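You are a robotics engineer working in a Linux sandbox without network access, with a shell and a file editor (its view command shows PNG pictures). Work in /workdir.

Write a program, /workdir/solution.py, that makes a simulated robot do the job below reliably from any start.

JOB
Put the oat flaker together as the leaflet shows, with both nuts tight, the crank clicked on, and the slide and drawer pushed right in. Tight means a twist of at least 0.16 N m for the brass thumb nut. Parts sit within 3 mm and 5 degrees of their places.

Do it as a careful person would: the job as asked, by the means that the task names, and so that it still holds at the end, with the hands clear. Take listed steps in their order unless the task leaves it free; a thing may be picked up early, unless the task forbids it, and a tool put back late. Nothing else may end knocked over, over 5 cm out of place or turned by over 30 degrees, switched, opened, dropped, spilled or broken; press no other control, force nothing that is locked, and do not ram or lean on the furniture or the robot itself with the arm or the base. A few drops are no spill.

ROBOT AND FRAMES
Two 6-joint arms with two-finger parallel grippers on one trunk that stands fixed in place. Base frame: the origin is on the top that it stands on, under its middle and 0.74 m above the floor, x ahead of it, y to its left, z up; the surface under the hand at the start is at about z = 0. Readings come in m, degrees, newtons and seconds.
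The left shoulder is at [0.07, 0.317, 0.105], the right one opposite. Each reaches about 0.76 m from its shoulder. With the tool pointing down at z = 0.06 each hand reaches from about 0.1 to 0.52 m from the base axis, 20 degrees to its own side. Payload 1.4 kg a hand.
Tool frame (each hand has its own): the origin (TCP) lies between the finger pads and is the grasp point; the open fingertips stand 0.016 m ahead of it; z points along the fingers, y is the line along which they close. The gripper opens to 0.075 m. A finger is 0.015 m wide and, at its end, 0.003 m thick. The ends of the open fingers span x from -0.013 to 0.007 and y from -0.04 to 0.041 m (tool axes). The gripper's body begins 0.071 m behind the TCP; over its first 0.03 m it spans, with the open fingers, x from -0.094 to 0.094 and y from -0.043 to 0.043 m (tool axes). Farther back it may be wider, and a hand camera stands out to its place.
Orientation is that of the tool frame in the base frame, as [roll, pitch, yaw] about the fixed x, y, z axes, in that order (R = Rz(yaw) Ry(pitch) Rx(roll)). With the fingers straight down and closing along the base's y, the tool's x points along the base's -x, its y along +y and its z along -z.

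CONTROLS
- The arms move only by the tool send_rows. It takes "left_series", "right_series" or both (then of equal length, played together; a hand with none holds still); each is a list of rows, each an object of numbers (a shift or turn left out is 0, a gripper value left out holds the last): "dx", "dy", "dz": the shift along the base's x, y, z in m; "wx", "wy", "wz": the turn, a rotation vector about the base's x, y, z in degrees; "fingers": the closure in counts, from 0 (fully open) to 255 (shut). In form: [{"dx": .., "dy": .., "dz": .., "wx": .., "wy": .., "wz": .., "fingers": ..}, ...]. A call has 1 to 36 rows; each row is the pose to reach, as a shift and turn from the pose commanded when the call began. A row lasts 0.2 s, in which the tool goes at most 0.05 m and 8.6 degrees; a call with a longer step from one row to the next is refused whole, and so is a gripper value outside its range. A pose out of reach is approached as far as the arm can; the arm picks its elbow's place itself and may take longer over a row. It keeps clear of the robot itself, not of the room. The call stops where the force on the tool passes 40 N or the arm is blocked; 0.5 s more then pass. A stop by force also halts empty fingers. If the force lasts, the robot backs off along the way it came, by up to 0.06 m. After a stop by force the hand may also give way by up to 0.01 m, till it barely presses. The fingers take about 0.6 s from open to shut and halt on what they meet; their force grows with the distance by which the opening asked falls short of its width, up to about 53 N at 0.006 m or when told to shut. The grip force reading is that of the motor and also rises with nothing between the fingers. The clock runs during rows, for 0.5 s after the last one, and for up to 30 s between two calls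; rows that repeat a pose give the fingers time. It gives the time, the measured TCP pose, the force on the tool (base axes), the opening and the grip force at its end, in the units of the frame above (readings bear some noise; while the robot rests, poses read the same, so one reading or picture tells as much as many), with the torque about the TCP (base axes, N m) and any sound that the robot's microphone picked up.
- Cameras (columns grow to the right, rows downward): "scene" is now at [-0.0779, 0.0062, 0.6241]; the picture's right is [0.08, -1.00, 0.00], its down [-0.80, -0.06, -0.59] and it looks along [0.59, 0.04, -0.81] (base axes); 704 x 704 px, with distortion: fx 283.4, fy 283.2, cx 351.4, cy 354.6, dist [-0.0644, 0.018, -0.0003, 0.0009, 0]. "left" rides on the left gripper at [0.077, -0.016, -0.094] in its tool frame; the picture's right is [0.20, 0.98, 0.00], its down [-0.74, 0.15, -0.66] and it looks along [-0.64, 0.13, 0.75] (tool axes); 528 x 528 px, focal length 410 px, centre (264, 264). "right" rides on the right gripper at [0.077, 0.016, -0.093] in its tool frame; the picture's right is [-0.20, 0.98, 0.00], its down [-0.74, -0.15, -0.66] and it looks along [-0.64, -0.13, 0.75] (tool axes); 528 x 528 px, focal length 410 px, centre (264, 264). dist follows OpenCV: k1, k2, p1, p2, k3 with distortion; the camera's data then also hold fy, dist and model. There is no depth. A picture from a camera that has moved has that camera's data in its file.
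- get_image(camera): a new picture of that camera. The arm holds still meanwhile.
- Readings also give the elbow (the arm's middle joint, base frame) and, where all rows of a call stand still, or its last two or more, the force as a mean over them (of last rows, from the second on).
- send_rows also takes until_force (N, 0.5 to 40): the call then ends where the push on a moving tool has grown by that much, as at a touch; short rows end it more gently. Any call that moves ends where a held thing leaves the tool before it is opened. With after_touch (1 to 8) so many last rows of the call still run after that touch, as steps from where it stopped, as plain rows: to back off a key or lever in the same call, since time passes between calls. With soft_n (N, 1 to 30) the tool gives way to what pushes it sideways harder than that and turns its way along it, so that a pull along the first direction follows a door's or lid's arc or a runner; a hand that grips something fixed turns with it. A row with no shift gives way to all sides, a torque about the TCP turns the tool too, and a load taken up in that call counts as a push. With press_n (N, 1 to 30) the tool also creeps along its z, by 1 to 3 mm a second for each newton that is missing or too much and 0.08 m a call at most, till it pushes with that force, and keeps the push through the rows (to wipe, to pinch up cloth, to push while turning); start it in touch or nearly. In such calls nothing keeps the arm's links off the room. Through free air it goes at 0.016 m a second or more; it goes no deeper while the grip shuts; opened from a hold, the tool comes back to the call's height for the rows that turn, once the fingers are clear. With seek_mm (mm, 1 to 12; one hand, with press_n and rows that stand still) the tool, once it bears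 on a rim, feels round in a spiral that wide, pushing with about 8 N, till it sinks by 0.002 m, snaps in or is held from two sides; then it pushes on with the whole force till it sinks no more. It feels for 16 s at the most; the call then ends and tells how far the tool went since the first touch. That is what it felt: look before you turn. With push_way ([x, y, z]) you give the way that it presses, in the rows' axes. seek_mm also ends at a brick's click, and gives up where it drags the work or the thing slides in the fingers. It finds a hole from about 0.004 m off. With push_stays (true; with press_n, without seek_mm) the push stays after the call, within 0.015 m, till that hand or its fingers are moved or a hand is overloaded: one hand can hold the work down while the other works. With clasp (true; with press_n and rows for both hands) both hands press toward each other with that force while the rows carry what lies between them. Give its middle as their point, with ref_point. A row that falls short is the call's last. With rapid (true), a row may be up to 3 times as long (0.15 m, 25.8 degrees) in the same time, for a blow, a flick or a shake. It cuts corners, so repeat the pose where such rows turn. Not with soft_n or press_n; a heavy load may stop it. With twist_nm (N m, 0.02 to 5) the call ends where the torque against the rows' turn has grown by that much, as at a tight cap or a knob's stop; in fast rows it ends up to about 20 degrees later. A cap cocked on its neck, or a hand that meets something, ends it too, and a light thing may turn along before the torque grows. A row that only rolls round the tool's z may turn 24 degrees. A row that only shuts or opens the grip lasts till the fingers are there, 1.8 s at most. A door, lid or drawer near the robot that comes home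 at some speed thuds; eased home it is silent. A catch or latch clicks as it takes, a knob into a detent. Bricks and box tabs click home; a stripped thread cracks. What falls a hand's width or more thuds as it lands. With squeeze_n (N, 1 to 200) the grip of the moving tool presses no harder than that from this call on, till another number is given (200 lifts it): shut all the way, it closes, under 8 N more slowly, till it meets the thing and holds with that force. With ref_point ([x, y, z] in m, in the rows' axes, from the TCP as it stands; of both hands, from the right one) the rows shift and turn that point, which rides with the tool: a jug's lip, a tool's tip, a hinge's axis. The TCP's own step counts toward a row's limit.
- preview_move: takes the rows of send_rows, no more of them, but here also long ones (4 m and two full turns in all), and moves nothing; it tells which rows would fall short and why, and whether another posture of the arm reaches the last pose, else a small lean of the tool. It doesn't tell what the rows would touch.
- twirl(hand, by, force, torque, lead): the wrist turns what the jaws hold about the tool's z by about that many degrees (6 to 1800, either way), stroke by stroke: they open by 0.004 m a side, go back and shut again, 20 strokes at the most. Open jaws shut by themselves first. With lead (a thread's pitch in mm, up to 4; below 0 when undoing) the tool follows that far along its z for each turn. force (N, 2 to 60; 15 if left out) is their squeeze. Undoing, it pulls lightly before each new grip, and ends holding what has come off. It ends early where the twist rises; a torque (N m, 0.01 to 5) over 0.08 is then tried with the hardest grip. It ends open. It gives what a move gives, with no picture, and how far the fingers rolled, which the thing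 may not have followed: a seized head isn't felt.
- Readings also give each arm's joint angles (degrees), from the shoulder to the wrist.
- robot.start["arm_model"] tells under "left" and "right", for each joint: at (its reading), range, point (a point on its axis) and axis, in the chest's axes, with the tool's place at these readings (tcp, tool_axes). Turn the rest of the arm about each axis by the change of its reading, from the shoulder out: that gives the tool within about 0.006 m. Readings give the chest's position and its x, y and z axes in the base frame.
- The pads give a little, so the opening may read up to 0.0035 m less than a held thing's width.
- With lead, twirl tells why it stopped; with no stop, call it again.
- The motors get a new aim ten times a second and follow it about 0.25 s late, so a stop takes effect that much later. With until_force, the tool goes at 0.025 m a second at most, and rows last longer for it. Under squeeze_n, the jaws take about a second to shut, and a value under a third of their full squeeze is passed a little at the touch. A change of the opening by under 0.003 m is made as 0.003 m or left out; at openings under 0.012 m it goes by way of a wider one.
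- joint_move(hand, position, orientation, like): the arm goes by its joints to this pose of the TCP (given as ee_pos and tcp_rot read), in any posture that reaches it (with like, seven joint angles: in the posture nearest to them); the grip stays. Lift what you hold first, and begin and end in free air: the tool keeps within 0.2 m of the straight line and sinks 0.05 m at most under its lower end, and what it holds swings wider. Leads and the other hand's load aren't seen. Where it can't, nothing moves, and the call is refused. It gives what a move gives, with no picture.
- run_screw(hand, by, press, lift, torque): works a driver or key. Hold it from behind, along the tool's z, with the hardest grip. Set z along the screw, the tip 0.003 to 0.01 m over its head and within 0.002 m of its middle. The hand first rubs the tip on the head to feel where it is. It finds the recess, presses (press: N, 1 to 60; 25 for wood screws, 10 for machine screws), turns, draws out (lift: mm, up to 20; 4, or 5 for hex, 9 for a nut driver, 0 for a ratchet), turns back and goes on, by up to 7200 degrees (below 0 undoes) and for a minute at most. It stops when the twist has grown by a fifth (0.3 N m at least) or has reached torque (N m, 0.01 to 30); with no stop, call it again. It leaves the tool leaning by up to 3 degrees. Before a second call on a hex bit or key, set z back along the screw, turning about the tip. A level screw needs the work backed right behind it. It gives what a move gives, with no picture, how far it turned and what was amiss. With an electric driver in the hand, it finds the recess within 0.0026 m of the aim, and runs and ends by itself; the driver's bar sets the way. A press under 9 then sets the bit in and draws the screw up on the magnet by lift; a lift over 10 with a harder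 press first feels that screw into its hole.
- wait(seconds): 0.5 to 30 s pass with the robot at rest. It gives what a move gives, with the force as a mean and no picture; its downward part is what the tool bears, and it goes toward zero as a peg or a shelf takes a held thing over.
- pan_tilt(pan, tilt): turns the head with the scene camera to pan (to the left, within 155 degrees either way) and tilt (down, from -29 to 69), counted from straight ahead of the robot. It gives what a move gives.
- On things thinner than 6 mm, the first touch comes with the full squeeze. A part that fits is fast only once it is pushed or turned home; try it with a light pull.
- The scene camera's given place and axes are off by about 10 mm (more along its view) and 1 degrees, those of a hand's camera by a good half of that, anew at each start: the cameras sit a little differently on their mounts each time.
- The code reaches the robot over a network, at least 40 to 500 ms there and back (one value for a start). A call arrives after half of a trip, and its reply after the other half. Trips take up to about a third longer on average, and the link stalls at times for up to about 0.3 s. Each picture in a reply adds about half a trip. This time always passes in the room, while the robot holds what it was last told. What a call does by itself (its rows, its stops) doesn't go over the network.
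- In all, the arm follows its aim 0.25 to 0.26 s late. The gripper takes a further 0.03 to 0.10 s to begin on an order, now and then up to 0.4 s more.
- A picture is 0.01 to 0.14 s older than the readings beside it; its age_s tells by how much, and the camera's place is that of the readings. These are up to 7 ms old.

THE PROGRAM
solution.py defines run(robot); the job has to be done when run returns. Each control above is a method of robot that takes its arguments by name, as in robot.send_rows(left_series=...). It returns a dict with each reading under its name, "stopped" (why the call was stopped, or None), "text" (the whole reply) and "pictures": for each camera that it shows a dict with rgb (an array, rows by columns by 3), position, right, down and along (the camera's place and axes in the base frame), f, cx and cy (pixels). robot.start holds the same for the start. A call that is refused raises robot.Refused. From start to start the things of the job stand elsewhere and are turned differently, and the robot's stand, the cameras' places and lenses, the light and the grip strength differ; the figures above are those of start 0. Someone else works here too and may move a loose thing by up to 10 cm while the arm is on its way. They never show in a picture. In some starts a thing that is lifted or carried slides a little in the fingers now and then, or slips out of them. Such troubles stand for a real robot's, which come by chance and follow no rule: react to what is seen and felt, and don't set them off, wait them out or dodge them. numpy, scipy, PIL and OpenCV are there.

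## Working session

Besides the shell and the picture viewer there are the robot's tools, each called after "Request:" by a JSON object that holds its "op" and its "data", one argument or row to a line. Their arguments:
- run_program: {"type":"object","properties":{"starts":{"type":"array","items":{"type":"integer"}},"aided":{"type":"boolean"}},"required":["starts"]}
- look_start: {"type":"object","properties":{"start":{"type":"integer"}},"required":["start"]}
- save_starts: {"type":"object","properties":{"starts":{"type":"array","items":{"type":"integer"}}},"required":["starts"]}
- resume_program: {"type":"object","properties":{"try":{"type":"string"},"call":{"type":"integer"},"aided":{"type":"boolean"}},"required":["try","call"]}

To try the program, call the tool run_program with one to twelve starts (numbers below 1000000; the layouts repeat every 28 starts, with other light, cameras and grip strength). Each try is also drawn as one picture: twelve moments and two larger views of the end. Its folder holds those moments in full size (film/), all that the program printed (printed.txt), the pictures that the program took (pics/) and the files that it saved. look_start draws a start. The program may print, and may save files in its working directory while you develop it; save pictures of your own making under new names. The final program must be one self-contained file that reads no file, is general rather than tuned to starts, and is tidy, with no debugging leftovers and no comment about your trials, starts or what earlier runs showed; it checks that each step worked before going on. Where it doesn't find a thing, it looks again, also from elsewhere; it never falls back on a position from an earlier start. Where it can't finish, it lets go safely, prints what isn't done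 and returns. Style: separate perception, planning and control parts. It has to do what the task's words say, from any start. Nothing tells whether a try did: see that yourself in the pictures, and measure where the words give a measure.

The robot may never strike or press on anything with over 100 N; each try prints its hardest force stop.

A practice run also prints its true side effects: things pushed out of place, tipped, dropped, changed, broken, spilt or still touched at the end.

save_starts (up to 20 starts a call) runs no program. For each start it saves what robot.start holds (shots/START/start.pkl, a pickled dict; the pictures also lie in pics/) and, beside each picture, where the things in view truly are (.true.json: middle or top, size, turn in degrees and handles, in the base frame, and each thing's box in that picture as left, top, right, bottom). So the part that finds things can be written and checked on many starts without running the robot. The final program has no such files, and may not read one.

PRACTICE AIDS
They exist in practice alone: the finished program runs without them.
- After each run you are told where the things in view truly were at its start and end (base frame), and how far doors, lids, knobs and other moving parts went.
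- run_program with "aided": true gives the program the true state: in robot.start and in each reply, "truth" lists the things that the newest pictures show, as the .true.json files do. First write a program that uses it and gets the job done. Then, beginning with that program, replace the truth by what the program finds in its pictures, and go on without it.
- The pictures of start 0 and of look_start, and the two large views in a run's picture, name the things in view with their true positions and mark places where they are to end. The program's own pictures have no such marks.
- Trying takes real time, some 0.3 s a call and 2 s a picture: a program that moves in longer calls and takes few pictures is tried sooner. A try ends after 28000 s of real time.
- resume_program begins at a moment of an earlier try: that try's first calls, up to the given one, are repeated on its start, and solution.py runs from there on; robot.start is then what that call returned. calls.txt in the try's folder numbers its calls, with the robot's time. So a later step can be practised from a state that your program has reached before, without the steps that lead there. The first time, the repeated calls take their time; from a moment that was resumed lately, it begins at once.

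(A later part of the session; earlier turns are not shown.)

```bash
cd /workdir; wc -l src/*.py; ls runs | tail -20
```

```text
    86 src/a_geometry.py
   127 src/b_shapes.py
   144 src/c_parts.py
    81 src/d_kinematics.py
   207 src/e_world.py
   232 src/f_vision.py
   301 src/g_perception.py
   153 src/g_survey.py
   457 src/h_planning.py
   155 src/h_seats.py
   157 src/i_control.py
   244 src/j_skills.py
   206 src/k_handling.py
   122 src/l_fastening.py
   141 src/m_job.py
  2813 total
041_start16
041_start28
041_start40
041_start9
042_start16
042_start40
042_start9
043_start36
044_start36
045_start36
046_start36
047_start41
047_start42
047_start43
047_start44
047_start45
047_start46
047_start47
047_start66
048_start44
```

```bash
cd /workdir; cat src/a_geometry.py src/e_world.py src/i_control.py
```

```text
import collections
import functools
import itertools

import cv2
import numpy as np
from scipy import ndimage
from scipy.optimize import least_squares
from scipy.sparse.csgraph import dijkstra
from scipy.spatial import ConvexHull, cKDTree
from scipy.spatial.transform import Rotation

# =====================================================================================
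# Geometry.  Poses are 4x4 matrices, lengths are metres and angles are degrees.
# =====================================================================================

MM = 0.001
X, Y, Z = np.eye(3)


def pose(position=(0, 0, 0), rotation=None):
    T = np.eye(4)
    T[:3, 3] = position
    if rotation is not None:
        T[:3, :3] = rotation
    return T


def shift(x=0.0, y=0.0, z=0.0):
    return pose((x, y, z))


def turn(axis, degrees):
    return pose(rotation=cv2.Rodrigues(np.asarray(axis, float) * np.radians(degrees))[0])


def inverse(T):
    return pose(-T[:3, :3].T @ T[:3, 3], T[:3, :3].T)


def apply(T, points):
    return np.asarray(points, float) @ T[:3, :3].T + T[:3, 3]


def yaw_of(T):
    return np.degrees(np.arctan2(T[1, 0], T[0, 0]))


def wrap(angle, period=360.0):
    return (angle + period / 2) % period - period / 2


def norm(v):
    return float(np.linalg.norm(v))


def unit(v):
    return np.asarray(v, float) / max(norm(v), 1e-12)


def rotation_vector(R):
    return np.degrees(Rotation.from_matrix(R[:3, :3]).as_rotvec())


def difference(A, B):
    """Shift and rotation vector that take pose A to pose B, in the axes they are given in."""
    return np.r_[B[:3, 3] - A[:3, 3], rotation_vector(B[:3, :3] @ A[:3, :3].T)]


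def displaced(T, step):
    """Pose T after a shift and a turn about its own origin, as given by difference()."""
    return pose(T[:3, 3] + step[:3], turn(step[3:], 1.0)[:3, :3] @ T[:3, :3])


def lifted(T, height):
    return shift(z=height) @ T


def between(A, B, step=0.01, step_angle=3.0):
    """Poses on the straight way from A to B, without A."""
    d = difference(A, B)
    n = max(1, int(np.ceil(max(norm(d[:3]) / step, norm(d[3:]) / step_angle))))
    return [displaced(A, d * i / n) for i in range(1, n + 1)]


FINGERS_DOWN = turn(Y, 180)
# =====================================================================================
# The world: the kinds of part, the ways to hold them, and where everything is believed to be
# =====================================================================================

FINGERTIP = 0.016


def pinches(centre, closing, width, depths, cost=0.0, along=None, leans=range(-180, 180, 10)):
    """Grasps that close along one axis, with the fingertips reaching so many mm past the centre.

    Gives rows of (tool pose in the part's frame, width, cost), one for each lean about the closing
    axis, counted from the direction given as along.
    """
    closing = unit(closing)
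    if along is None:
        along = -Z if abs(closing[2]) < 0.5 else X
    rows = []
    for lean, depth, side in itertools.product(leans, depths, BOTH):
        z = turn(closing, lean)[:3, :3] @ along
        rotation = np.stack([np.cross(side * closing, z), side * closing, z], 1)
        position = np.array(centre) * MM + z * (depth * MM - FINGERTIP)
        rows.append((pose(position, rotation), width * MM, cost + 0.5 * (depths[0] - depth)))
    return rows


def turns(axis, step, period=360):
    return [turn(axis, angle) for angle in np.arange(0, period, step)]


def fingers_fit(shape, grasp, width):
    spheres = hand_spheres(int(width / MM) + 5, 0)
    return (shape.distance(apply(grasp, spheres[:, :3])) > spheres[:, 3]).all()


def on_table(shape, T):
    return lifted(T, -apply(T, shape.corners)[:, 2].min())


class Kind:
    """A sort of thing.

    lying lists the turns in which it can rest on the table, the usual one first, and it is set down in
    the first so many of them; alike lists the turns that leave it looking the same; the tint is its redness
    and yellowness against the table's.  What is set out facing the robot is turned from it by the angle
    named facing at the most.
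    """

    def __init__(self, name, shape, count=1, tint=None, lying=(np.eye(4),), halting=1, alike=(np.eye(4),), grasps=(),
                 facing=180):
        self.name, self.shape, self.count, self.tint = name, shape, count, tint
        self.alike, self.facing = list(alike), facing
        self.lying = [on_table(shape, T) for T in lying]
        self.halting = self.lying[:halting]
        grasps = [row for row in grasps if fingers_fit(shape, *row[:2])]
        self.grasps, self.widths, self.costs = (np.array([row[k] for row in grasps]) for k in range(3))

    def yaws(self, place, step, most=180):
        """The turns about the upright that make a difference to a thing that lies so."""
        up = place[2, :3]
        yaws = np.arange(0, 360 / sum(up @ T[:3, :3] @ up > 0.99 for T in self.alike), step)
        return yaws[np.abs(wrap(yaws)) <= most]

    def at(self, spot, yaw, lying):
        """The pose in which its middle is over a spot on the table."""
        place = turn(Z, yaw) @ lying
        return shift(*(spot - apply(place, self.shape.middle))[:2]) @ place


def roller_grasps():
    return [row for spin in turns(Y, 15) for y in (-12, 0, 12) for row in
            pinches((0, y, 0), spin[:3, 0], 30, [5], abs(y) / 6, -spin[:3, 2], range(-40, 41, 20))]


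def round_grasps(height, width, depths):
    return [row for spin in turns(Z, 15, 180) for row in
            pinches((0, 0, height), spin[:3, 0], width, depths, leans=range(-60, 61, 10))]


def hopper_grasps():
    return [row for side in turns(Z, 90) for row in
            pinches(side[:3, :3] @ [57.25, 0, 100], side[:3, 0], 5.9, [5.5], leans=range(-60, 61, 10))]


def drawer_grasps():
    leans = range(-60, 61, 10)
    sides = [row for side in BOTH for x, cost in ((20, 0), (45, 1)) for row in
             pinches((x, 35.85 * side, 40), Y, 4.7, [8], cost, leans=leans)]
    ends = [row for x, width in ((-2.1, 11.5), (87.85, 4.7)) for row in pinches((x, 0, 46), X, width, [8, 4], 1, leans=leans)]
    return sides + ends


def crank_grasps():
    plate = [row for side in BOTH for row in pinches((0, -16.7, -35), Y, 6, [4], 1, side * X, range(-50, 51, 10))]
    handle = [row for y, cost in ((-58, 0), (-42, 1)) for row in pinches((0, y, -75), Z, 19.2, [6], cost)]
    return plate + handle + pinches((0, -11, 0), X, 20, [5], along=Y, leans=range(-45, 46, 5))


HALF_TURNS = turns(Z, 180)
WEIGHTS = {"bush": 0.4, "short roller": 2.8, "long roller": 2.9, "guard": 0.2, "clamp": 0.5, "nut": 0.5, "crank": 0.8,
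           "hopper": 2.2, "slide": 0.6, "drawer": 0.95, "lid": 1.2}
KINDS = {kind.name: kind for kind in (
    Kind("leaflet", LEAFLET, tint=(0.21, -0.02), facing=30), Kind("frame", FRAME, tint=(0.48, 0.22), facing=60),
    Kind("hopper", HOPPER, tint=(0.56, 0.24), grasps=hopper_grasps()),
    Kind("bowl", BOWL, tint=(0.2, -0.06), alike=turns(Z, 15)),
    Kind("drawer", DRAWER, tint=(0.54, 0.2), grasps=drawer_grasps()),
    Kind("lid", LID, tint=(0.54, 0.09), alike=turns(Z, 90), grasps=round_grasps(29, 25.8, [8])),
    Kind("roller rest", REST), Kind("guard block", GUARD_BLOCK, alike=HALF_TURNS),
    Kind("long roller", LONG_ROLLER, alike=turns(Y, 15), grasps=roller_grasps()),
    Kind("short roller", SHORT_ROLLER, alike=[flip @ spin for flip in HALF_TURNS for spin in turns(Y, 15)],
         grasps=roller_grasps()),
    Kind("guard", GUARD, 2, alike=HALF_TURNS, grasps=pinches((0, 0, 50), X, 3.8, [7, 4], leans=range(-60, 61, 10))),
    Kind("slide", SLIDE, tint=(0.21, -0.05), grasps=pinches((-8.5, 0, 10), Y, 28.8, [4], leans=range(-60, 61, 10))),
    Kind("clamp", CLAMP, 2, (0.22, -0.11), alike=HALF_TURNS, lying=[np.eye(4), turn(X, 180), turn(X, 90)],
         grasps=pinches((0, 0, 10), Y, 24, [5, 3]) + pinches((0, 0, 8.5), X, 62, [4], 5)),
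    Kind("crank", CRANK, tint=(0.42, -0.02), grasps=crank_grasps(), facing=60,
         lying=[turn(Y, -90), turn(X, -79.2), turn(Y, 90)], halting=2),
    Kind("nut", NUT, 2, (0.75, 0.56), alike=turns(Z, 15), lying=[np.eye(4), turn(X, 90)],
         grasps=round_grasps(9, 23.8, [4])),
    Kind("bush", BUSH, 4, (1.04, 0.35), alike=HALF_TURNS,
         grasps=pinches((0, 0, 10), Y, 30.8, [5.5, 3.5]) + pinches((0, 0, 13), X, 19, [4], 4),
         lying=[np.eye(4), turn(X, 180), turn(Y, 90), turn(X, 90)]))}
STANDS = {
    "full roller rest": (("roller rest", np.eye(4)), ("long roller", shift(-0.0313, 0, 0.024)),
                         ("short roller", shift(0.0313, 0, 0.024))),
    "full guard block": (("guard block", np.eye(4)), ("guard", shift(-0.024, 0, 0.005)), ("guard", shift(0.024, 0, 0.005)))}
KINDS.update({name: Kind(name, merged([(KINDS[member].shape, T) for member, T in STANDS[name]]), tint=(0.25, -0.03), **more)
              for name, more in zip(STANDS, ({"facing": 60}, {"alike": HALF_TURNS}))})
STOOD = {member: name for name, members in STANDS.items() for member, _ in members}
SET_OUT = [kind for kind in KINDS.values() if kind.name not in STOOD]


class Thing:
    """One thing in the room.  While an arm holds it, its pose follows from that arm's."""

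    def __init__(self, kind, place):
        self.kind, self.shape = kind, kind.shape
        self.place, self.fitted, self.tumbled = place, False, False
        self.holder = self.grasp = self.grip = self.grasped = self.width = None

    @property
    def pose(self):
        return self.place if self.holder is None else self.holder.pose @ self.grip

    @property
    def middle(self):
        return apply(self.pose, self.shape.middle)

    @property
    def dropped(self):
        return self.holder.opening < 0.5 * self.width

    @property
    def top(self):
        return apply(self.pose, self.shape.corners)[:, 2].max()


def obstacle(place, xs, ys, zs):
    return Thing(Kind("obstacle", Shape([block(xs, ys, zs, 0)])), place)


class World:
    """The frame, the other things and the two arms."""

    def __init__(self, arms):
        self.arms, self.frame, self.table, self.lost = arms, None, None, []
        self.things = [obstacle(np.eye(4), (-50, 50), (-50, 50), (0, 50)),
                       obstacle(np.eye(4), (-110, 25), (-25, 25), (0, 700))]
        self.things += [obstacle(arm.nominal.mount, (-38, 38), (-102, 102), (0, 2)) for arm in arms]

    def add(self, name, place):
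        self.things.append(Thing(KINDS[name], place))
        return self.things[-1]

    def lose(self, thing):
        """Strikes a thing off that is not where it was thought to be."""
        self.lost.append(thing)
        self.things.remove(thing)

    def unpack(self, stand):
        """Counts a stand and the parts on it as separate things from now on."""
        self.things.remove(stand)
        for name, T in STANDS[stand.kind.name]:
            self.add(name, stand.place @ T)

    def missing(self, kind):
        return len(self.named(kind.name)) < kind.count

    def taken(self, point, but):
        """Whether a point lies in some other thing."""
        return any(norm(point - thing.middle) < 0.012 or thing.shape.distance(apply(inverse(thing.pose), point[None]))[0] < 0.002
                   for thing in self.things if thing is not but)

    def named(self, name):
        return [thing for thing in self.things if thing.kind.name == name]

    def loose(self, name):
        return [thing for thing in self.named(name) if not thing.fitted]

    def movable(self):
        """The loose parts that may be put elsewhere for a while."""
        return [thing for name in WEIGHTS if name not in STOOD for thing in self.loose(name)]

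    def other(self, arm):
        return self.arms[1] if arm is self.arms[0] else self.arms[0]

    def load(self, arm):
        return next((thing for thing in self.things if thing.holder is arm), None)
# =====================================================================================
# Control: one arm, with its friction and its errors made up for
# =====================================================================================


class Trouble(Exception):
    """A step has failed; it may be worth trying again."""


class Barred(Trouble):
    """An arm has no way to a pose, and has not moved."""


class Arm:
    """Poses here are where the tool truly is, as far as the cameras have shown."""

    FRICTION = np.array([0.23, 0.34, 0.45, 0.41, 0.33, 0.28])
    BACKLASH = np.array([0.13, 0.02, 0.0, 0.0, 0.0, 0.02])
    STIFFNESS = np.array([80, 80, 80, 10, 10, 10.0])
    FULL_OPENING = 0.075

    def __init__(self, robot, side):
        self.robot, self.side = robot, side
        self.nominal = Kinematics(robot.start["arm_model"][side])
        self.kin = Kinematics(self.nominal.description, Kinematics.USUAL_ERRORS)
        self.heading, self.trend, self.correction = np.zeros((3, 6))
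        self.weight, self.centre, self.refused, self.snapped = 0.0, np.zeros(3), [], False
        self.note(robot.start)
        self.nominal_camera = self.camera = inverse(self.read_pose) @ camera_pose(robot.start["pictures"][side])
        self.command, self.aim, self.adrift = self.read_pose, self.joints, np.inf

    def note(self, reply):
        rotation = Rotation.from_euler("xyz", reply[self.side + "_tcp_rot"], degrees=True).as_matrix()
        self.read_pose = pose(reply[self.side + "_ee_pos"], rotation)
        self.force = np.array(reply[self.side + "_ft_force"])
        self.torque = np.array(reply[self.side + "_wrist_torque"])
        self.opening, self.reply = reply[self.side + "_width"], reply
        self.snapped |= "snap" in str(reply.get("heard"))

    @property
    def joints(self):
        return self.nominal.solve(self.read_pose)[0][0] - self.BACKLASH * self.trend

    @property
    def pose(self):
        return displaced(self.kin.tool_pose(self.joints), self.correction)

    @property
    def goal(self):
        """The pose that the arm was last sent to."""
        return displaced(self.kin.tool_pose(self.aim), self.correction)

    @property
    def twist(self):
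        """The torque that holds back the tool's roll: the mean of its reading and of what the joint's lag tells."""
        lag = np.radians(self.aim[5] - self.joints[5]) * self.trend[5]
        return (self.STIFFNESS[5] * lag + abs(self.torque @ self.read_pose[:3, 2])) / 2

    def spheres(self, opening=None):
        opening = self.opening if opening is None else min(opening, self.FULL_OPENING)
        return hand_spheres(int(round(opening / MM)), int(self.nominal_camera[1, 3] / MM))

    def joints_for(self, poses):
        joints, slack = self.kin.solve([displaced(T, -self.correction) for T in poses])
        if slack.min() < -5:
            raise Trouble("the %s arm cannot reach" % self.side)
        return np.clip(joints, self.kin.low + 0.5, self.kin.high - 0.5)

    def bracing(self, joints, force, point):
        """By how much the joints' commands must lead for a point of the tool to push with a force."""
        places = self.kin.chain(joints + np.vstack([np.zeros(6), 0.01 * np.eye(6)]))[0] @ np.r_[point, 1]
        levers = (places[1:, :3] - places[0, :3]) / np.radians(0.01)
        return np.degrees(levers @ force / self.STIFFNESS)

    def _commands(self, joints, leads):
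        """The poses to send, and for each the row of joints that it belongs to."""
        ahead = []
        for q, lead in zip(joints, leads):
            self.heading, self.trend = np.clip(np.array([self.heading, self.trend]) + (q - self.aim) / 0.12, -1, 1)
            self.aim = q
            ahead.append(q + self.FRICTION * self.heading + lead)
        commands = [(self.command, 0)]
        for k, T in enumerate(self.nominal.chain(ahead)[0]):
            commands += [(step, k) for step in between(commands[-1][0], T, 0.049, 8.4)]
        return commands[1:]

    def _rows(self, poses):
        """Rows that lead through poses; their turns count on past half a turn."""
        steps = [np.zeros(6)]
        for T in poses:
            step = difference(self.command, T)
            steps.append(min(step, step - np.r_[0, 0, 0, 360 * unit(step[3:])], key=lambda each: norm(each - steps[-1])))
        return [dict(zip(("dx", "dy", "dz", "wx", "wy", "wz"), map(float, step))) for step in steps[1:]]

    def allows(self, joints):
        """Whether the robot would go through rows of joints; it keeps the arms away from itself."""
        picked = np.unique(np.linspace(len(joints) - 1, 0, 36).astype(int))
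        text = self.robot.preview_move(**{self.side + "_series": self._rows(self.nominal.chain(joints[picked])[0])})["text"]
        if "fall short" in text: log("preview", len(joints), text[:5], text[text.find("("):][:100])  #D
        return "fall short" not in text

    def play(self, joints, opening=None, forces=None, point=(0, 0, 0), **options):
        """Leads the arm through rows of joints, pushing with the forces; gives the reason if it was stopped."""
        leads = np.zeros((len(joints), 6))
        if forces is not None:
            leads += [self.bracing(q, f, point) for q, f in zip(joints, np.broadcast_to(forces, (len(joints), 3)))]
        if self.weight:
            leads += [self.bracing(q, self.weight * Z, self.centre) for q in joints]
        grips = [{} if width is None else {"fingers": float(np.clip(255 * (1 - width / self.FULL_OPENING), 0, 255))}
                 for width in np.broadcast_to(opening, len(joints))]
        commands = self._commands(joints, leads)
        for first in range(0, len(commands), 36):
            part = commands[first:first + 36]
            rows = [dict(row, **grips[k]) for row, (_, k) in zip(self._rows(T for T, _ in part), part)]
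            self.note(self.robot.send_rows(**{self.side + "_series": rows}, **options))
            self.command, self.adrift = part[-1][0], self.adrift + 1
            hindrance = next((key for key in self.reply if "out of reach" in key or "leant on" in key), None)
            if hindrance:
                self.refused.append(self.goal)
            if self.reply["stopped"] or hindrance:
                self.count_from_here()
                self.command, self.adrift = self.read_pose, np.inf
                return self.reply["stopped"] or hindrance
        return None

    def count_from_here(self):
        """Has the next move made up for friction from where the joints are, not from where they were sent."""
        self.heading, self.aim = np.zeros(6), self.joints

    def anchor(self):
        """In free air, names the commanded pose outright, since stops and long chains of shifts leave it in doubt."""
        if self.adrift < 8:
            return
        angles = Rotation.from_matrix(self.command[:3, :3]).as_euler("xyz", degrees=True)
        try:
            self.note(self.robot.joint_move(hand=self.side, position=self.command[:3, 3].tolist(), orientation=angles.tolist(),
                                            like=list(self.reply[self.side + "_joint angles"])))
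            self.adrift = 0
        except self.robot.Refused:
            pass

    def through(self, poses, **options):
        return self.play(self.joints_for(poses), **options)

    def line(self, T, step=0.02, **options):
        return self.through(between(self.goal, T, step, 300 * step), **options)

    def fingers(self, opening, **options):
        return self.play([self.aim], opening, **options)

    def settle(self, T, **options):
        """Moves straight to a pose, slowly at the end so that the joints do not overshoot."""
        self.count_from_here()
        step = difference(T, self.goal)
        length = max(norm(step[:3]), norm(step[3:]) / 400, 1e-6)
        left = [d for d in (0.0, 0.002, 0.005, 0.01, 0.018, *np.arange(0.03, length, 0.02)) if d < length]
        return self.through([displaced(T, step * d / length) for d in left[::-1]], **options)
```

```bash
cd /workdir; cat src/j_skills.py src/h_seats.py
```

```text
# =====================================================================================
# Control: travelling and looking
# =====================================================================================


ASIDE, BEHIND = (85, -5, 85, 60, 90, 0), (135, 20, 60, 80, 90, 0)


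class Motion:
    """Takes the arms through free air."""

    def __init__(self, robot):
        self.robot = robot
        self.left, self.right = self.arms = Arm(robot, "left"), Arm(robot, "right")
        self.world = World(self.arms)
        self.margin, self.watcher = 0.04, None

    @staticmethod
    def must(stopped):
        if stopped:
            raise Trouble("an arm was stopped: " + stopped)

    def carried_spheres(self, arm, opening=None):
        spheres, load = arm.spheres(max(arm.opening, opening or 0)), self.world.load(arm)
        spheres = spheres[(spheres[:, 3] > 0.0055) | (spheres[:, 2] > 0.012) | (np.abs(spheres[:, 2]) < 0.003)]
        if load is None:
            return spheres
        return np.vstack([spheres, np.c_[apply(load.grip, load.shape.spheres[:, :3]), load.shape.spheres[:, 3]]])

    def path(self, arm, joints, opening, caution):
        planner = PathPlanner(Space(self.world, arm, caution=caution), self.carried_spheres(arm, opening))
        for margin in (self.margin, self.margin / 2):
            rows = planner.path(arm.aim, joints, margin)
            if rows is not None:
                return paced(arm.kin, rows, planner.room(rows))
        return None

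    def travel_joints(self, arm, goals, opening=None):
        """Goes to the first of some rows of joints, provided that the arm can go on through the others."""
        for caution in (0, 0.02, 0.04):
            rows = self.path(arm, goals[0], opening, caution)
            if rows is None:
                break
            if arm.allows(np.vstack([rows, goals])):
                self.must(arm.play(rows, opening))
                return arm.anchor()
        arm.refused += list(arm.kin.chain(goals)[0])
        raise Barred("the %s arm has no way there" % arm.side)

    def travel(self, arm, T, opening=None, beyond=()):
        """Takes a hand to a pose; the other arm makes room, unless one of the two is to watch the other."""
        if self.watcher is None:
            self.park(self.world.other(arm))
        if norm(difference(arm.goal, T) * [1, 1, 1, 0.003, 0.003, 0.003]) > 0.12:
            arm.correction = np.zeros(6)
        self.travel_joints(arm, arm.joints_for([T, *beyond]), opening)

    def park(self, arm, postures=(ASIDE, BEHIND)):
        """Folds an arm away into the first of the postures, unless it is in one of them."""
        postures = [np.array(posture, float) * [1 if arm is self.left else -1, 1, 1, 1, 1, 1] for posture in postures]
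        if all(np.abs(arm.aim - joints).max() > 3 for joints in postures):
            arm.correction = np.zeros(6)
            self.travel_joints(arm, postures[:1])

    def rise(self):
        """Draws both hands up and back from where they begin, before anything is known of the table."""
        for arm in self.arms:
            arm.play(np.linspace(arm.aim, np.r_[arm.aim[0], ASIDE[1:]], 12)[1:], Arm.FULL_OPENING)
            self.park(arm, [BEHIND])

    def nearer_arms(self, point):
        return sorted(self.arms, key=lambda arm: norm(arm.kin.mount[:3, 3] - point))


class Looking(Motion):
    """Brings the cameras to bear on things."""

    def __init__(self, robot):
        super().__init__(robot)
        self.cameras = Cameras(robot, self.world)

    def look(self, arm, target, distance, elevation, azimuth=None, skip=()):
        """A picture of the target by a hand's camera, or None if that hand has no view of it."""
        opening = None if self.world.load(arm) else Arm.FULL_OPENING
        for T in viewpoints(self.world, arm, target, distance, elevation, azimuth, self.margin, skip):
            try:
                self.travel(arm, T, opening)
            except Trouble:
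                continue
            return self.cameras.of_hand(arm)
        return None

    def overview(self, pan=0):
        for arm in self.arms:
            self.park(arm, [BEHIND])
        return self.cameras.of_head(pan)

    def survey(self):
        """Finds out what stands where, and how the arms and the cameras differ from their readings."""
        self.rise()
        for pan in (0, 25, -25):
            picture = self.overview(pan)
            Stocktaking(self.world, picture).find_all()
            if not any(map(self.world.missing, SET_OUT)):
                break
        if not self.world.named("frame"):
            raise Trouble("the frame is not to be seen")
        self.world.frame = self.world.named("frame")[0]
        self.world.things.append(obstacle(shift(self.world.table[1, 0]), (40, 100), (-900, 900), (0, 900)))
        self.calibrate()
        self.cameras.align_head(picture)

    def calibrate(self):
        """Looks at the frame from several sides with each hand, to learn where the hands truly are."""
        calibration, frame = Calibration(self.world), self.world.frame
        for arm, side in zip(self.arms, BOTH):
            self.margin, mounted = 0.045, 0.0
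            for distance, elevation, azimuth in ((0.26, 35, 45), (0.2, 25, 80), (0.2, 55, 120), (0.2, 15, 15),
                                                 (0.3, 55, 70), (0.17, 25, 45), (0.2, 50, 0)):
                picture = self.look(arm, apply(frame.place, [0, 0, 0.09]), distance, elevation, -side * azimuth, [frame])
                if picture is None:
                    continue
                if mounted < 0.85:
                    mounted, arm.camera = max((mounted, arm.camera), camera_on_hand(arm, picture), key=lambda p: p[0])
                    picture = self.cameras.of_hand(arm)
                spreads = np.array([0.008] * 3 + [2.5] * 3)
                support, T = find_anyhow(picture, FRAME, inverse(picture.pose) @ frame.place, spreads, 90)
                if support > 0.55:
                    calibration.add(arm, T)
                    self.margin = 0.035
            if len(calibration.sightings[arm]) < 3:
                raise Trouble("the %s hand cannot make out the frame" % arm.side)
        self.margin = 0.02

    def locate(self, thing, reach=0.03, most=180):
        """Looks at a loose thing from nearby, and fixes its pose and those of its neighbours."""
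        for arm in self.nearer_arms(thing.middle):
            picture = self.look(arm, thing.middle, 0.14 + 1.5 * thing.shape.radius, 50, skip=[thing])
            found = picture and find_on_table(self.world, picture, thing, reach, most)
            if found: show(found, "locate " + thing.kind.name)  #D
            if found and found.support[thing] > 0.5 and found.count[thing] > 60:
                found.accept()
                thing.tumbled = False
                self.refresh_near(picture, thing)
                if thing.kind.name != "hopper" or self.find_slot(thing, picture):
                    return
        self.world.lose(thing)
        raise Trouble("the %s is not where it lay" % thing.kind.name)

    def find_slot(self, hopper, picture):
        """Settles at which end the hopper has its slot; but for that it looks the same both ways round."""
        views = [(arm, end) for arm in self.nearer_arms(hopper.middle) for end in BOTH]
        views.sort(key=lambda view: view[1] * hopper.place[:3, 0] @ unit(hopper.middle - view[0].kin.mount[:3, 3]))
        while True:
            for end in BOTH * (picture is not None):
                darkness = slot_darkness(self.world, picture, hopper, end)
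                log("slot", end, darkness)  #D
                if darkness is not None and not 0.1 < darkness < 0.25:
                    if (darkness > 0.1) == (end > 0):
                        hopper.place = hopper.place @ turn(Z, 180)
                    return True
            if not views:
                return False
            arm, end = views.pop(0)
            picture = self.look(arm, apply(hopper.place, [0.048 * end, 0, 0.022]), 0.2, 30, yaw_of(hopper.place) + 90 * (1 + end))
            if picture is not None:
                find_again(self.world, picture, hopper).accept()

    def refresh_near(self, picture, thing):
        for other in self.world.things:
            loose = other.kind.name in KINDS and other is not self.world.frame and not other.fitted and not other.holder
            if loose and other is not thing and norm(other.middle - thing.middle) < other.shape.radius + 0.15:
                found = Adjustment(self.world, [picture], {other: ON_TABLE}, reaches=(24, 10, 5, 3, 2, 2))
                if found.support[other] > 0.55 and found.count[other] > 40 and norm(found.moved(other)) < 0.025:
                    other.place = found.poses[other]

    def search(self, kind, last_seen=None):
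        """Looks for a missing thing: where it was last seen, from the head, and behind what stands tall."""
        count = len(self.world.named(kind.name))

        def found_in(picture):
            if picture is not None:
                Stocktaking(self.world, picture).find([kind], tumbled=kind.name not in STANDS, least=0.9)
            return len(self.world.named(kind.name)) > count

        def found_near(spot):
            return any(found_in(self.look(arm, spot * [1, 1, 0] + 0.02 * Z, 0.28, 65)) for arm in self.nearer_arms(spot))

        picture = self.overview()
        if found_in(picture) or last_seen is not None and found_near(last_seen):
            return True
        tall = [thing for thing in self.world.things if thing.kind.name in KINDS and 0.04 < thing.top < 0.26]
        tops = [thing.middle * [1, 1, 0] + Z * thing.top for thing in sorted(tall, key=lambda each: -each.top)]
        return any(found_near(picture.on_table(picture.project(apply(inverse(picture.pose), top)))) for top in tops)

    def sight(self, thing, *anchors):
        """Fixes where a held thing is in the hand, and where the hand is against the anchors."""
        pictures = [self.cameras.of_hand(arm) for arm in (thing.holder, self.watcher) if arm]
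        seen = find_in_hand(self.world, pictures, thing, anchors)
        show(seen, "sight")  #D
        return seen.support[thing]

    def look_at_seat(self, arm, seat, point):
        """A picture of a point at a seat, from the side of the flaker that the arm is on; or None."""
        distance, elevation, azimuth = seat.view or (0.17, 35, 55)
        azimuth = yaw_of(self.world.frame.place) + (azimuth if arm is self.right else -azimuth)
        near = [thing for thing in self.world.things if thing.shape.distance(apply(inverse(thing.pose), point[None]))[0] < 0.025]
        picture = self.look(arm, point, distance, elevation, azimuth, near)
        if picture is not None:
            align(self.world, picture, seat.base)
        return picture

    def watch(self, thing, seat):
        """Has the free hand look on as a held part goes into its seat."""
        self.watcher = self.world.other(thing.holder)
        if self.look_at_seat(self.watcher, seat, seat.mouth - 0.005 * seat.inward) is None:
            self.watcher = None

    def inspect(self, thing, seat, arms=(), out=0.0):
        """Tells whether a part sits well, as seen by these arms from where they are or else from the side."""
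        def views():
            if arms:
                yield [self.cameras.of_hand(arm) for arm in arms]
            self.watcher = None
            for arm in self.nearer_arms(thing.middle):
                yield list(filter(None, [self.look_at_seat(arm, seat, thing.middle)]))

        seen = False
        for pictures in filter(None, views()):
            found = find_in_seat(self.world, pictures, thing, seat)
            show(found, "inspect")  #D
            if found.support[thing] > 0.45 and found.count[thing] > 25:
                seen = found.accept()
                log("error", thing.kind.name, difference(seat.home, thing.place) * U)  #D
                if seat.holds(thing, out):
                    return True
        if not seen:
            self.world.lose(thing)
            raise Trouble("the %s is not in its place" % thing.kind.name)
        return False

    def steady(self, arm, *anchors):
        """Fixes where an empty hand is against the anchors."""
        align(self.world, self.cameras.of_hand(arm), *anchors)
# =====================================================================================
# Planning: the places of the parts in the flaker, and the ways into them
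# =====================================================================================

AXLE_HEIGHT, CLAMP_TOP, GUARD_TOP = SLOT_FLOOR + 9.6, CHEEK_TOP + 17, GROOVE_FLOOR + 60
THREAD_LENGTH, THREAD_PITCH = 6.5, 1.0


class Seat(Stop):
    """The place of a part, given in millimetres in the axes of the base that takes it, and the way into it.

    The part goes in by the depth along inward.  The entry lists shifts, and turns about its leading edge,
    from the pose in which that edge is at the mouth: the first hovers over it and the last is well in.
    The hand lets go where the part is still out by so much.  The view gives the distance, elevation and
    azimuth from which a seat is best seen; if there is one, the free hand looks on from there.  A part
    that is seen to be within the slack of its place sits in it.
    """

    def __init__(self, base, origin, alike, inward, depth, edge, entry, out=0, way=(0, 0, 30), gap=3, push=0.0, view=None,
                 slack=2.4):
        self.base, self.axes, self.edge = base, base.place[:3, :3], apply(base.place, np.add(origin, edge) * MM)
        self.inward, self.depth, self.entry = self.axes @ inward, depth * MM, np.array(entry, float)
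        self.home, self.push, self.view = base.place @ pose(np.array(origin) * MM) @ alike, push, view
        self.play, self.slack, self.mouth = max(1.4 * out, 2 * push) * MM, slack * MM, self.edge - self.depth * self.inward
        route = [pose(-0.012 * self.inward) @ self.at(self.entry[0]), self.at(self.entry[2]), self.at(self.entry[-1])]
        super().__init__(self.out_by(out * MM), self.axes @ way * MM, gap * MM, route, self.mouth)

    def out_by(self, length):
        return pose(-length * self.inward) @ self.home

    def at(self, row):
        moved = self.mouth + self.axes @ row[:3] * MM
        return pose(moved) @ turn(self.axes @ row[3:], 1.0) @ pose(-self.edge) @ self.home

    def out(self, place):
        """How far the leading edge of a part in this pose still has to go."""
        return (self.edge - apply(place @ inverse(self.home), self.edge)) @ self.inward

    def resting(self, _place):
        """The pose at home that is nearest to the given one."""
        return self.home

    def guesses(self, believed):
        """Poses in which a part may have come to rest that was let go in the given one."""
        outs = sorted(np.arange(0, self.depth + 0.002, 0.004), key=lambda out: abs(out - self.out(believed)))
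        return [believed] + [self.out_by(out) for out in outs[:8]]

    def holds(self, thing, out=0.0):
        """Whether a part sits as it should, if need be short of home by up to the given length."""
        place = pose(-np.clip(self.out(thing.place), 0, out) * self.inward) @ self.resting(thing.place)
        off = norm(thing.middle - apply(place, thing.shape.middle))
        return off < self.slack + 0.05 * out and norm(difference(place, thing.place)[3:]) < 4 + 40 * out


class Axle(Seat):
    """The crank's seat, in which it is free to swing."""

    def admits(self, tools):
        """Only a hand that is behind the hub can push hard enough."""
        return (tools[:, :3, 2] @ self.inward > 0.7) & (np.linalg.norm(tools[:, :3, 3] - self.edge, axis=1) < 0.04)

    def swung(self, angle):
        return pose(self.edge) @ pose(rotation=self.axes) @ turn(Y, angle)

    def swing(self, place):
        return np.degrees(np.arctan2(*(self.axes.T @ place[:3, 2])[[0, 2]]))

    def resting(self, place):
        return self.swung(self.swing(place))

    def guesses(self, believed):
        return [self.swung(angle) for angle in sorted(range(-48, 49, 6), key=abs)] + [believed]


def slot_entry(inward, side, tilt, offset, weave):
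    """Dips one edge into a slot, sweeps it to the wall on that side, weaves along it and sets the part straight."""
    rows = [(-offset, -4, 0, 1), (-offset, 0, 0, 1), (-offset, 2.6, 0, 1), (-offset / 2, 2.8, 0, 1), (0.5, 3, 0, 1),
            (3.5, 3.2, 0, 1), (4, 3.4, 0.6, 1), (4, 3.6, 1, 1), (4, 3.8, 0, 1), (4, 4, -1, 0.9), (4, 5, 0, 0.7),
            (4, 6.5, 0.4, 0.5), (3, 8.5, -0.3, 0.3), (2, 10.5, 0, 0.15)]
    across = np.cross(side, inward)
    return [np.r_[side * sweep + inward * into + across * weave * off, across * tilt * part] for sweep, into, off, part in rows]


def corner_entry(inward, sides, tilts, offsets, deep, sweep=1.0):
    """Dips one corner in, sweeps it into the corner of the hole, and takes out the second tilt, then the first."""
    rows = [(-1, -1, -4, 1, 1), (-1, -1, 0, 1, 1), (-1, -1, 2.5, 1, 1), (0, 0, 3, 1, 1), (3, 3, 3.3, 1, 1),
            (4, 4, 3.6, 1, 0.65), (4, 4, 3.8, 1, 0.3), (4, 3, 4, 1, -0.1), (4, 2, 4.5, 0.8, -0.2), (4, 0, 5.5, 0.6, 0),
            (3, -1, 7, 0.4, 0), (2, 1, 9, 0.2, 0), (1, 0, 12, 0.05, 0), (0, 0, 15, 0, 0)]
    rows, sides = np.array(rows), np.array(sides)
    sweeps = np.where(np.arange(len(rows))[:, None] < 3, -np.array(offsets), rows[:, :2] * sweep)
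    return np.c_[sweeps @ sides + np.outer(np.minimum(rows[:, 2], deep), inward), rows[:, 3:] * tilts @ np.cross(sides, inward)]


def peg_entry(inward, side, tilt, deep):
    """Hooks the low rim of a hole over a peg, draws it against the peg from that side and sets the part straight."""
    rows = [(1.5, -4, 1), (1.5, -1, 1), (1.5, 1, 1), (1, 2.2, 1), (-1.5, 2.6, 1), (-4, 3, 1), (-5, 3.5, 0.8),
            (-4, 4.5, 0.5), (-2, 0.7 * deep, 0.25), (0, deep, 0)]
    return [np.r_[side * sweep + inward * into, np.cross(side, inward) * tilt * part] for sweep, into, part in rows]


def straight_entry(inward, deep):
    return [np.r_[inward * into, 0, 0, 0] for into in (-4, 0, deep / 3, 2 * deep / 3, deep)]


def bush_seats(frame, end, side):
    return [Seat(frame, (end * SLOT_X, side * STUD_Y, SLOT_FLOOR), alike, -Z, CHEEK_TOP - SLOT_FLOOR, 8 * end * X,
                 slot_entry(-Z, end * X, 18, 4.5, 5)) for alike in HALF_TURNS]


def roller_seats(frame, end, name):
    return [Seat(frame, (end * SLOT_X, 0, AXLE_HEIGHT), alike, -Z, 17, -4 * Z, straight_entry(-Z, 11), gap=2,
                 slack=5.5) for alike in KINDS[name].alike]


def guard_seats(frame, end):
    return [Seat(frame, (end * GROOVE_X, 0, GROOVE_FLOOR), alike, -Z, CHEEK_TOP - GROOVE_FLOOR, (-1.9, 43.5 * side, 0),
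                 corner_entry(-Z, (-X, side * Y), (24, 6), (1.9, 1.8), 15), gap=2) for alike in HALF_TURNS for side in BOTH]


def clamp_seats(frame, side):
    return [Seat(frame, (0, side * STUD_Y, CHEEK_TOP), alike, -Z, STUD_TOP - CHEEK_TOP, (0, 0, 0), peg_entry(-Z, -X, 12, 9))
            for alike in HALF_TURNS]


def nut_seats(frame, side):
    return [Seat(frame, (0, side * STUD_Y, CLAMP_TOP), alike, -Z, STUD_TOP - CLAMP_TOP, (0, 0, 0), straight_entry(-Z, 7),
                 out=THREAD_LENGTH, gap=4) for alike in KINDS["nut"].alike]


def crank_seats(frame):
    return [Axle(frame, (-SLOT_X, -80, AXLE_HEIGHT), np.eye(4), Y, 12, (0, 0, 0), peg_entry(Y, Z, 10, 7), way=(0, -22, 12),
                 gap=4, push=2.0, slack=4.5)]


def hopper_seats(frame):
    return [Seat(frame, (0, 0, GUARD_TOP), np.eye(4), -Z, 31, (0, 0, -6), straight_entry(-Z, 33), way=(0, 0, 22), gap=5,
                 view=(0.2, 15, 45))]


def slide_seats(hopper):
    return [Seat(hopper, (-HOPPER_FRONT, 0, MOUTH[0] + 0.4), np.eye(4), X, 78.2, (78.2, 25.5 * side, 0),
                 corner_entry(X, (-Z, side * Y), (12, 6), (1.5, 1.8), 7, (0.8, 0.6)), out=40, way=(-15, 0, 20),
                 view=(0.17, 20, 50)) for side in BOTH]


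def drawer_seats(frame):
    return [Seat(frame, (-CHEEK_END, 0, BASE_TOP + 0.7), np.eye(4), X, 90.2, (90.2, 38.2 * side, 0),
                 np.array(slot_entry(X, side * Y, 8, 4, 0)) * [2, 1, 1, 1, 1, 1] + [0, 0, 3, 0, 0, 0], out=45,
                 way=(-8, 0, 18), gap=5, view=(0.2, 25, 45)) for side in BOTH]


def lid_seats(hopper):
    return [Seat(hopper, (0, 0, HOPPER_TOP), alike, -Z, 6, (-53.2, 53.2 * side, -6),
                 corner_entry(-Z, (-X, side * Y), (4, 3), (2, 2), 8, 0.5), way=(-15, 0, 15), view=(0.22, 5, 45))
            for alike in KINDS["lid"].alike for side in BOTH]
```

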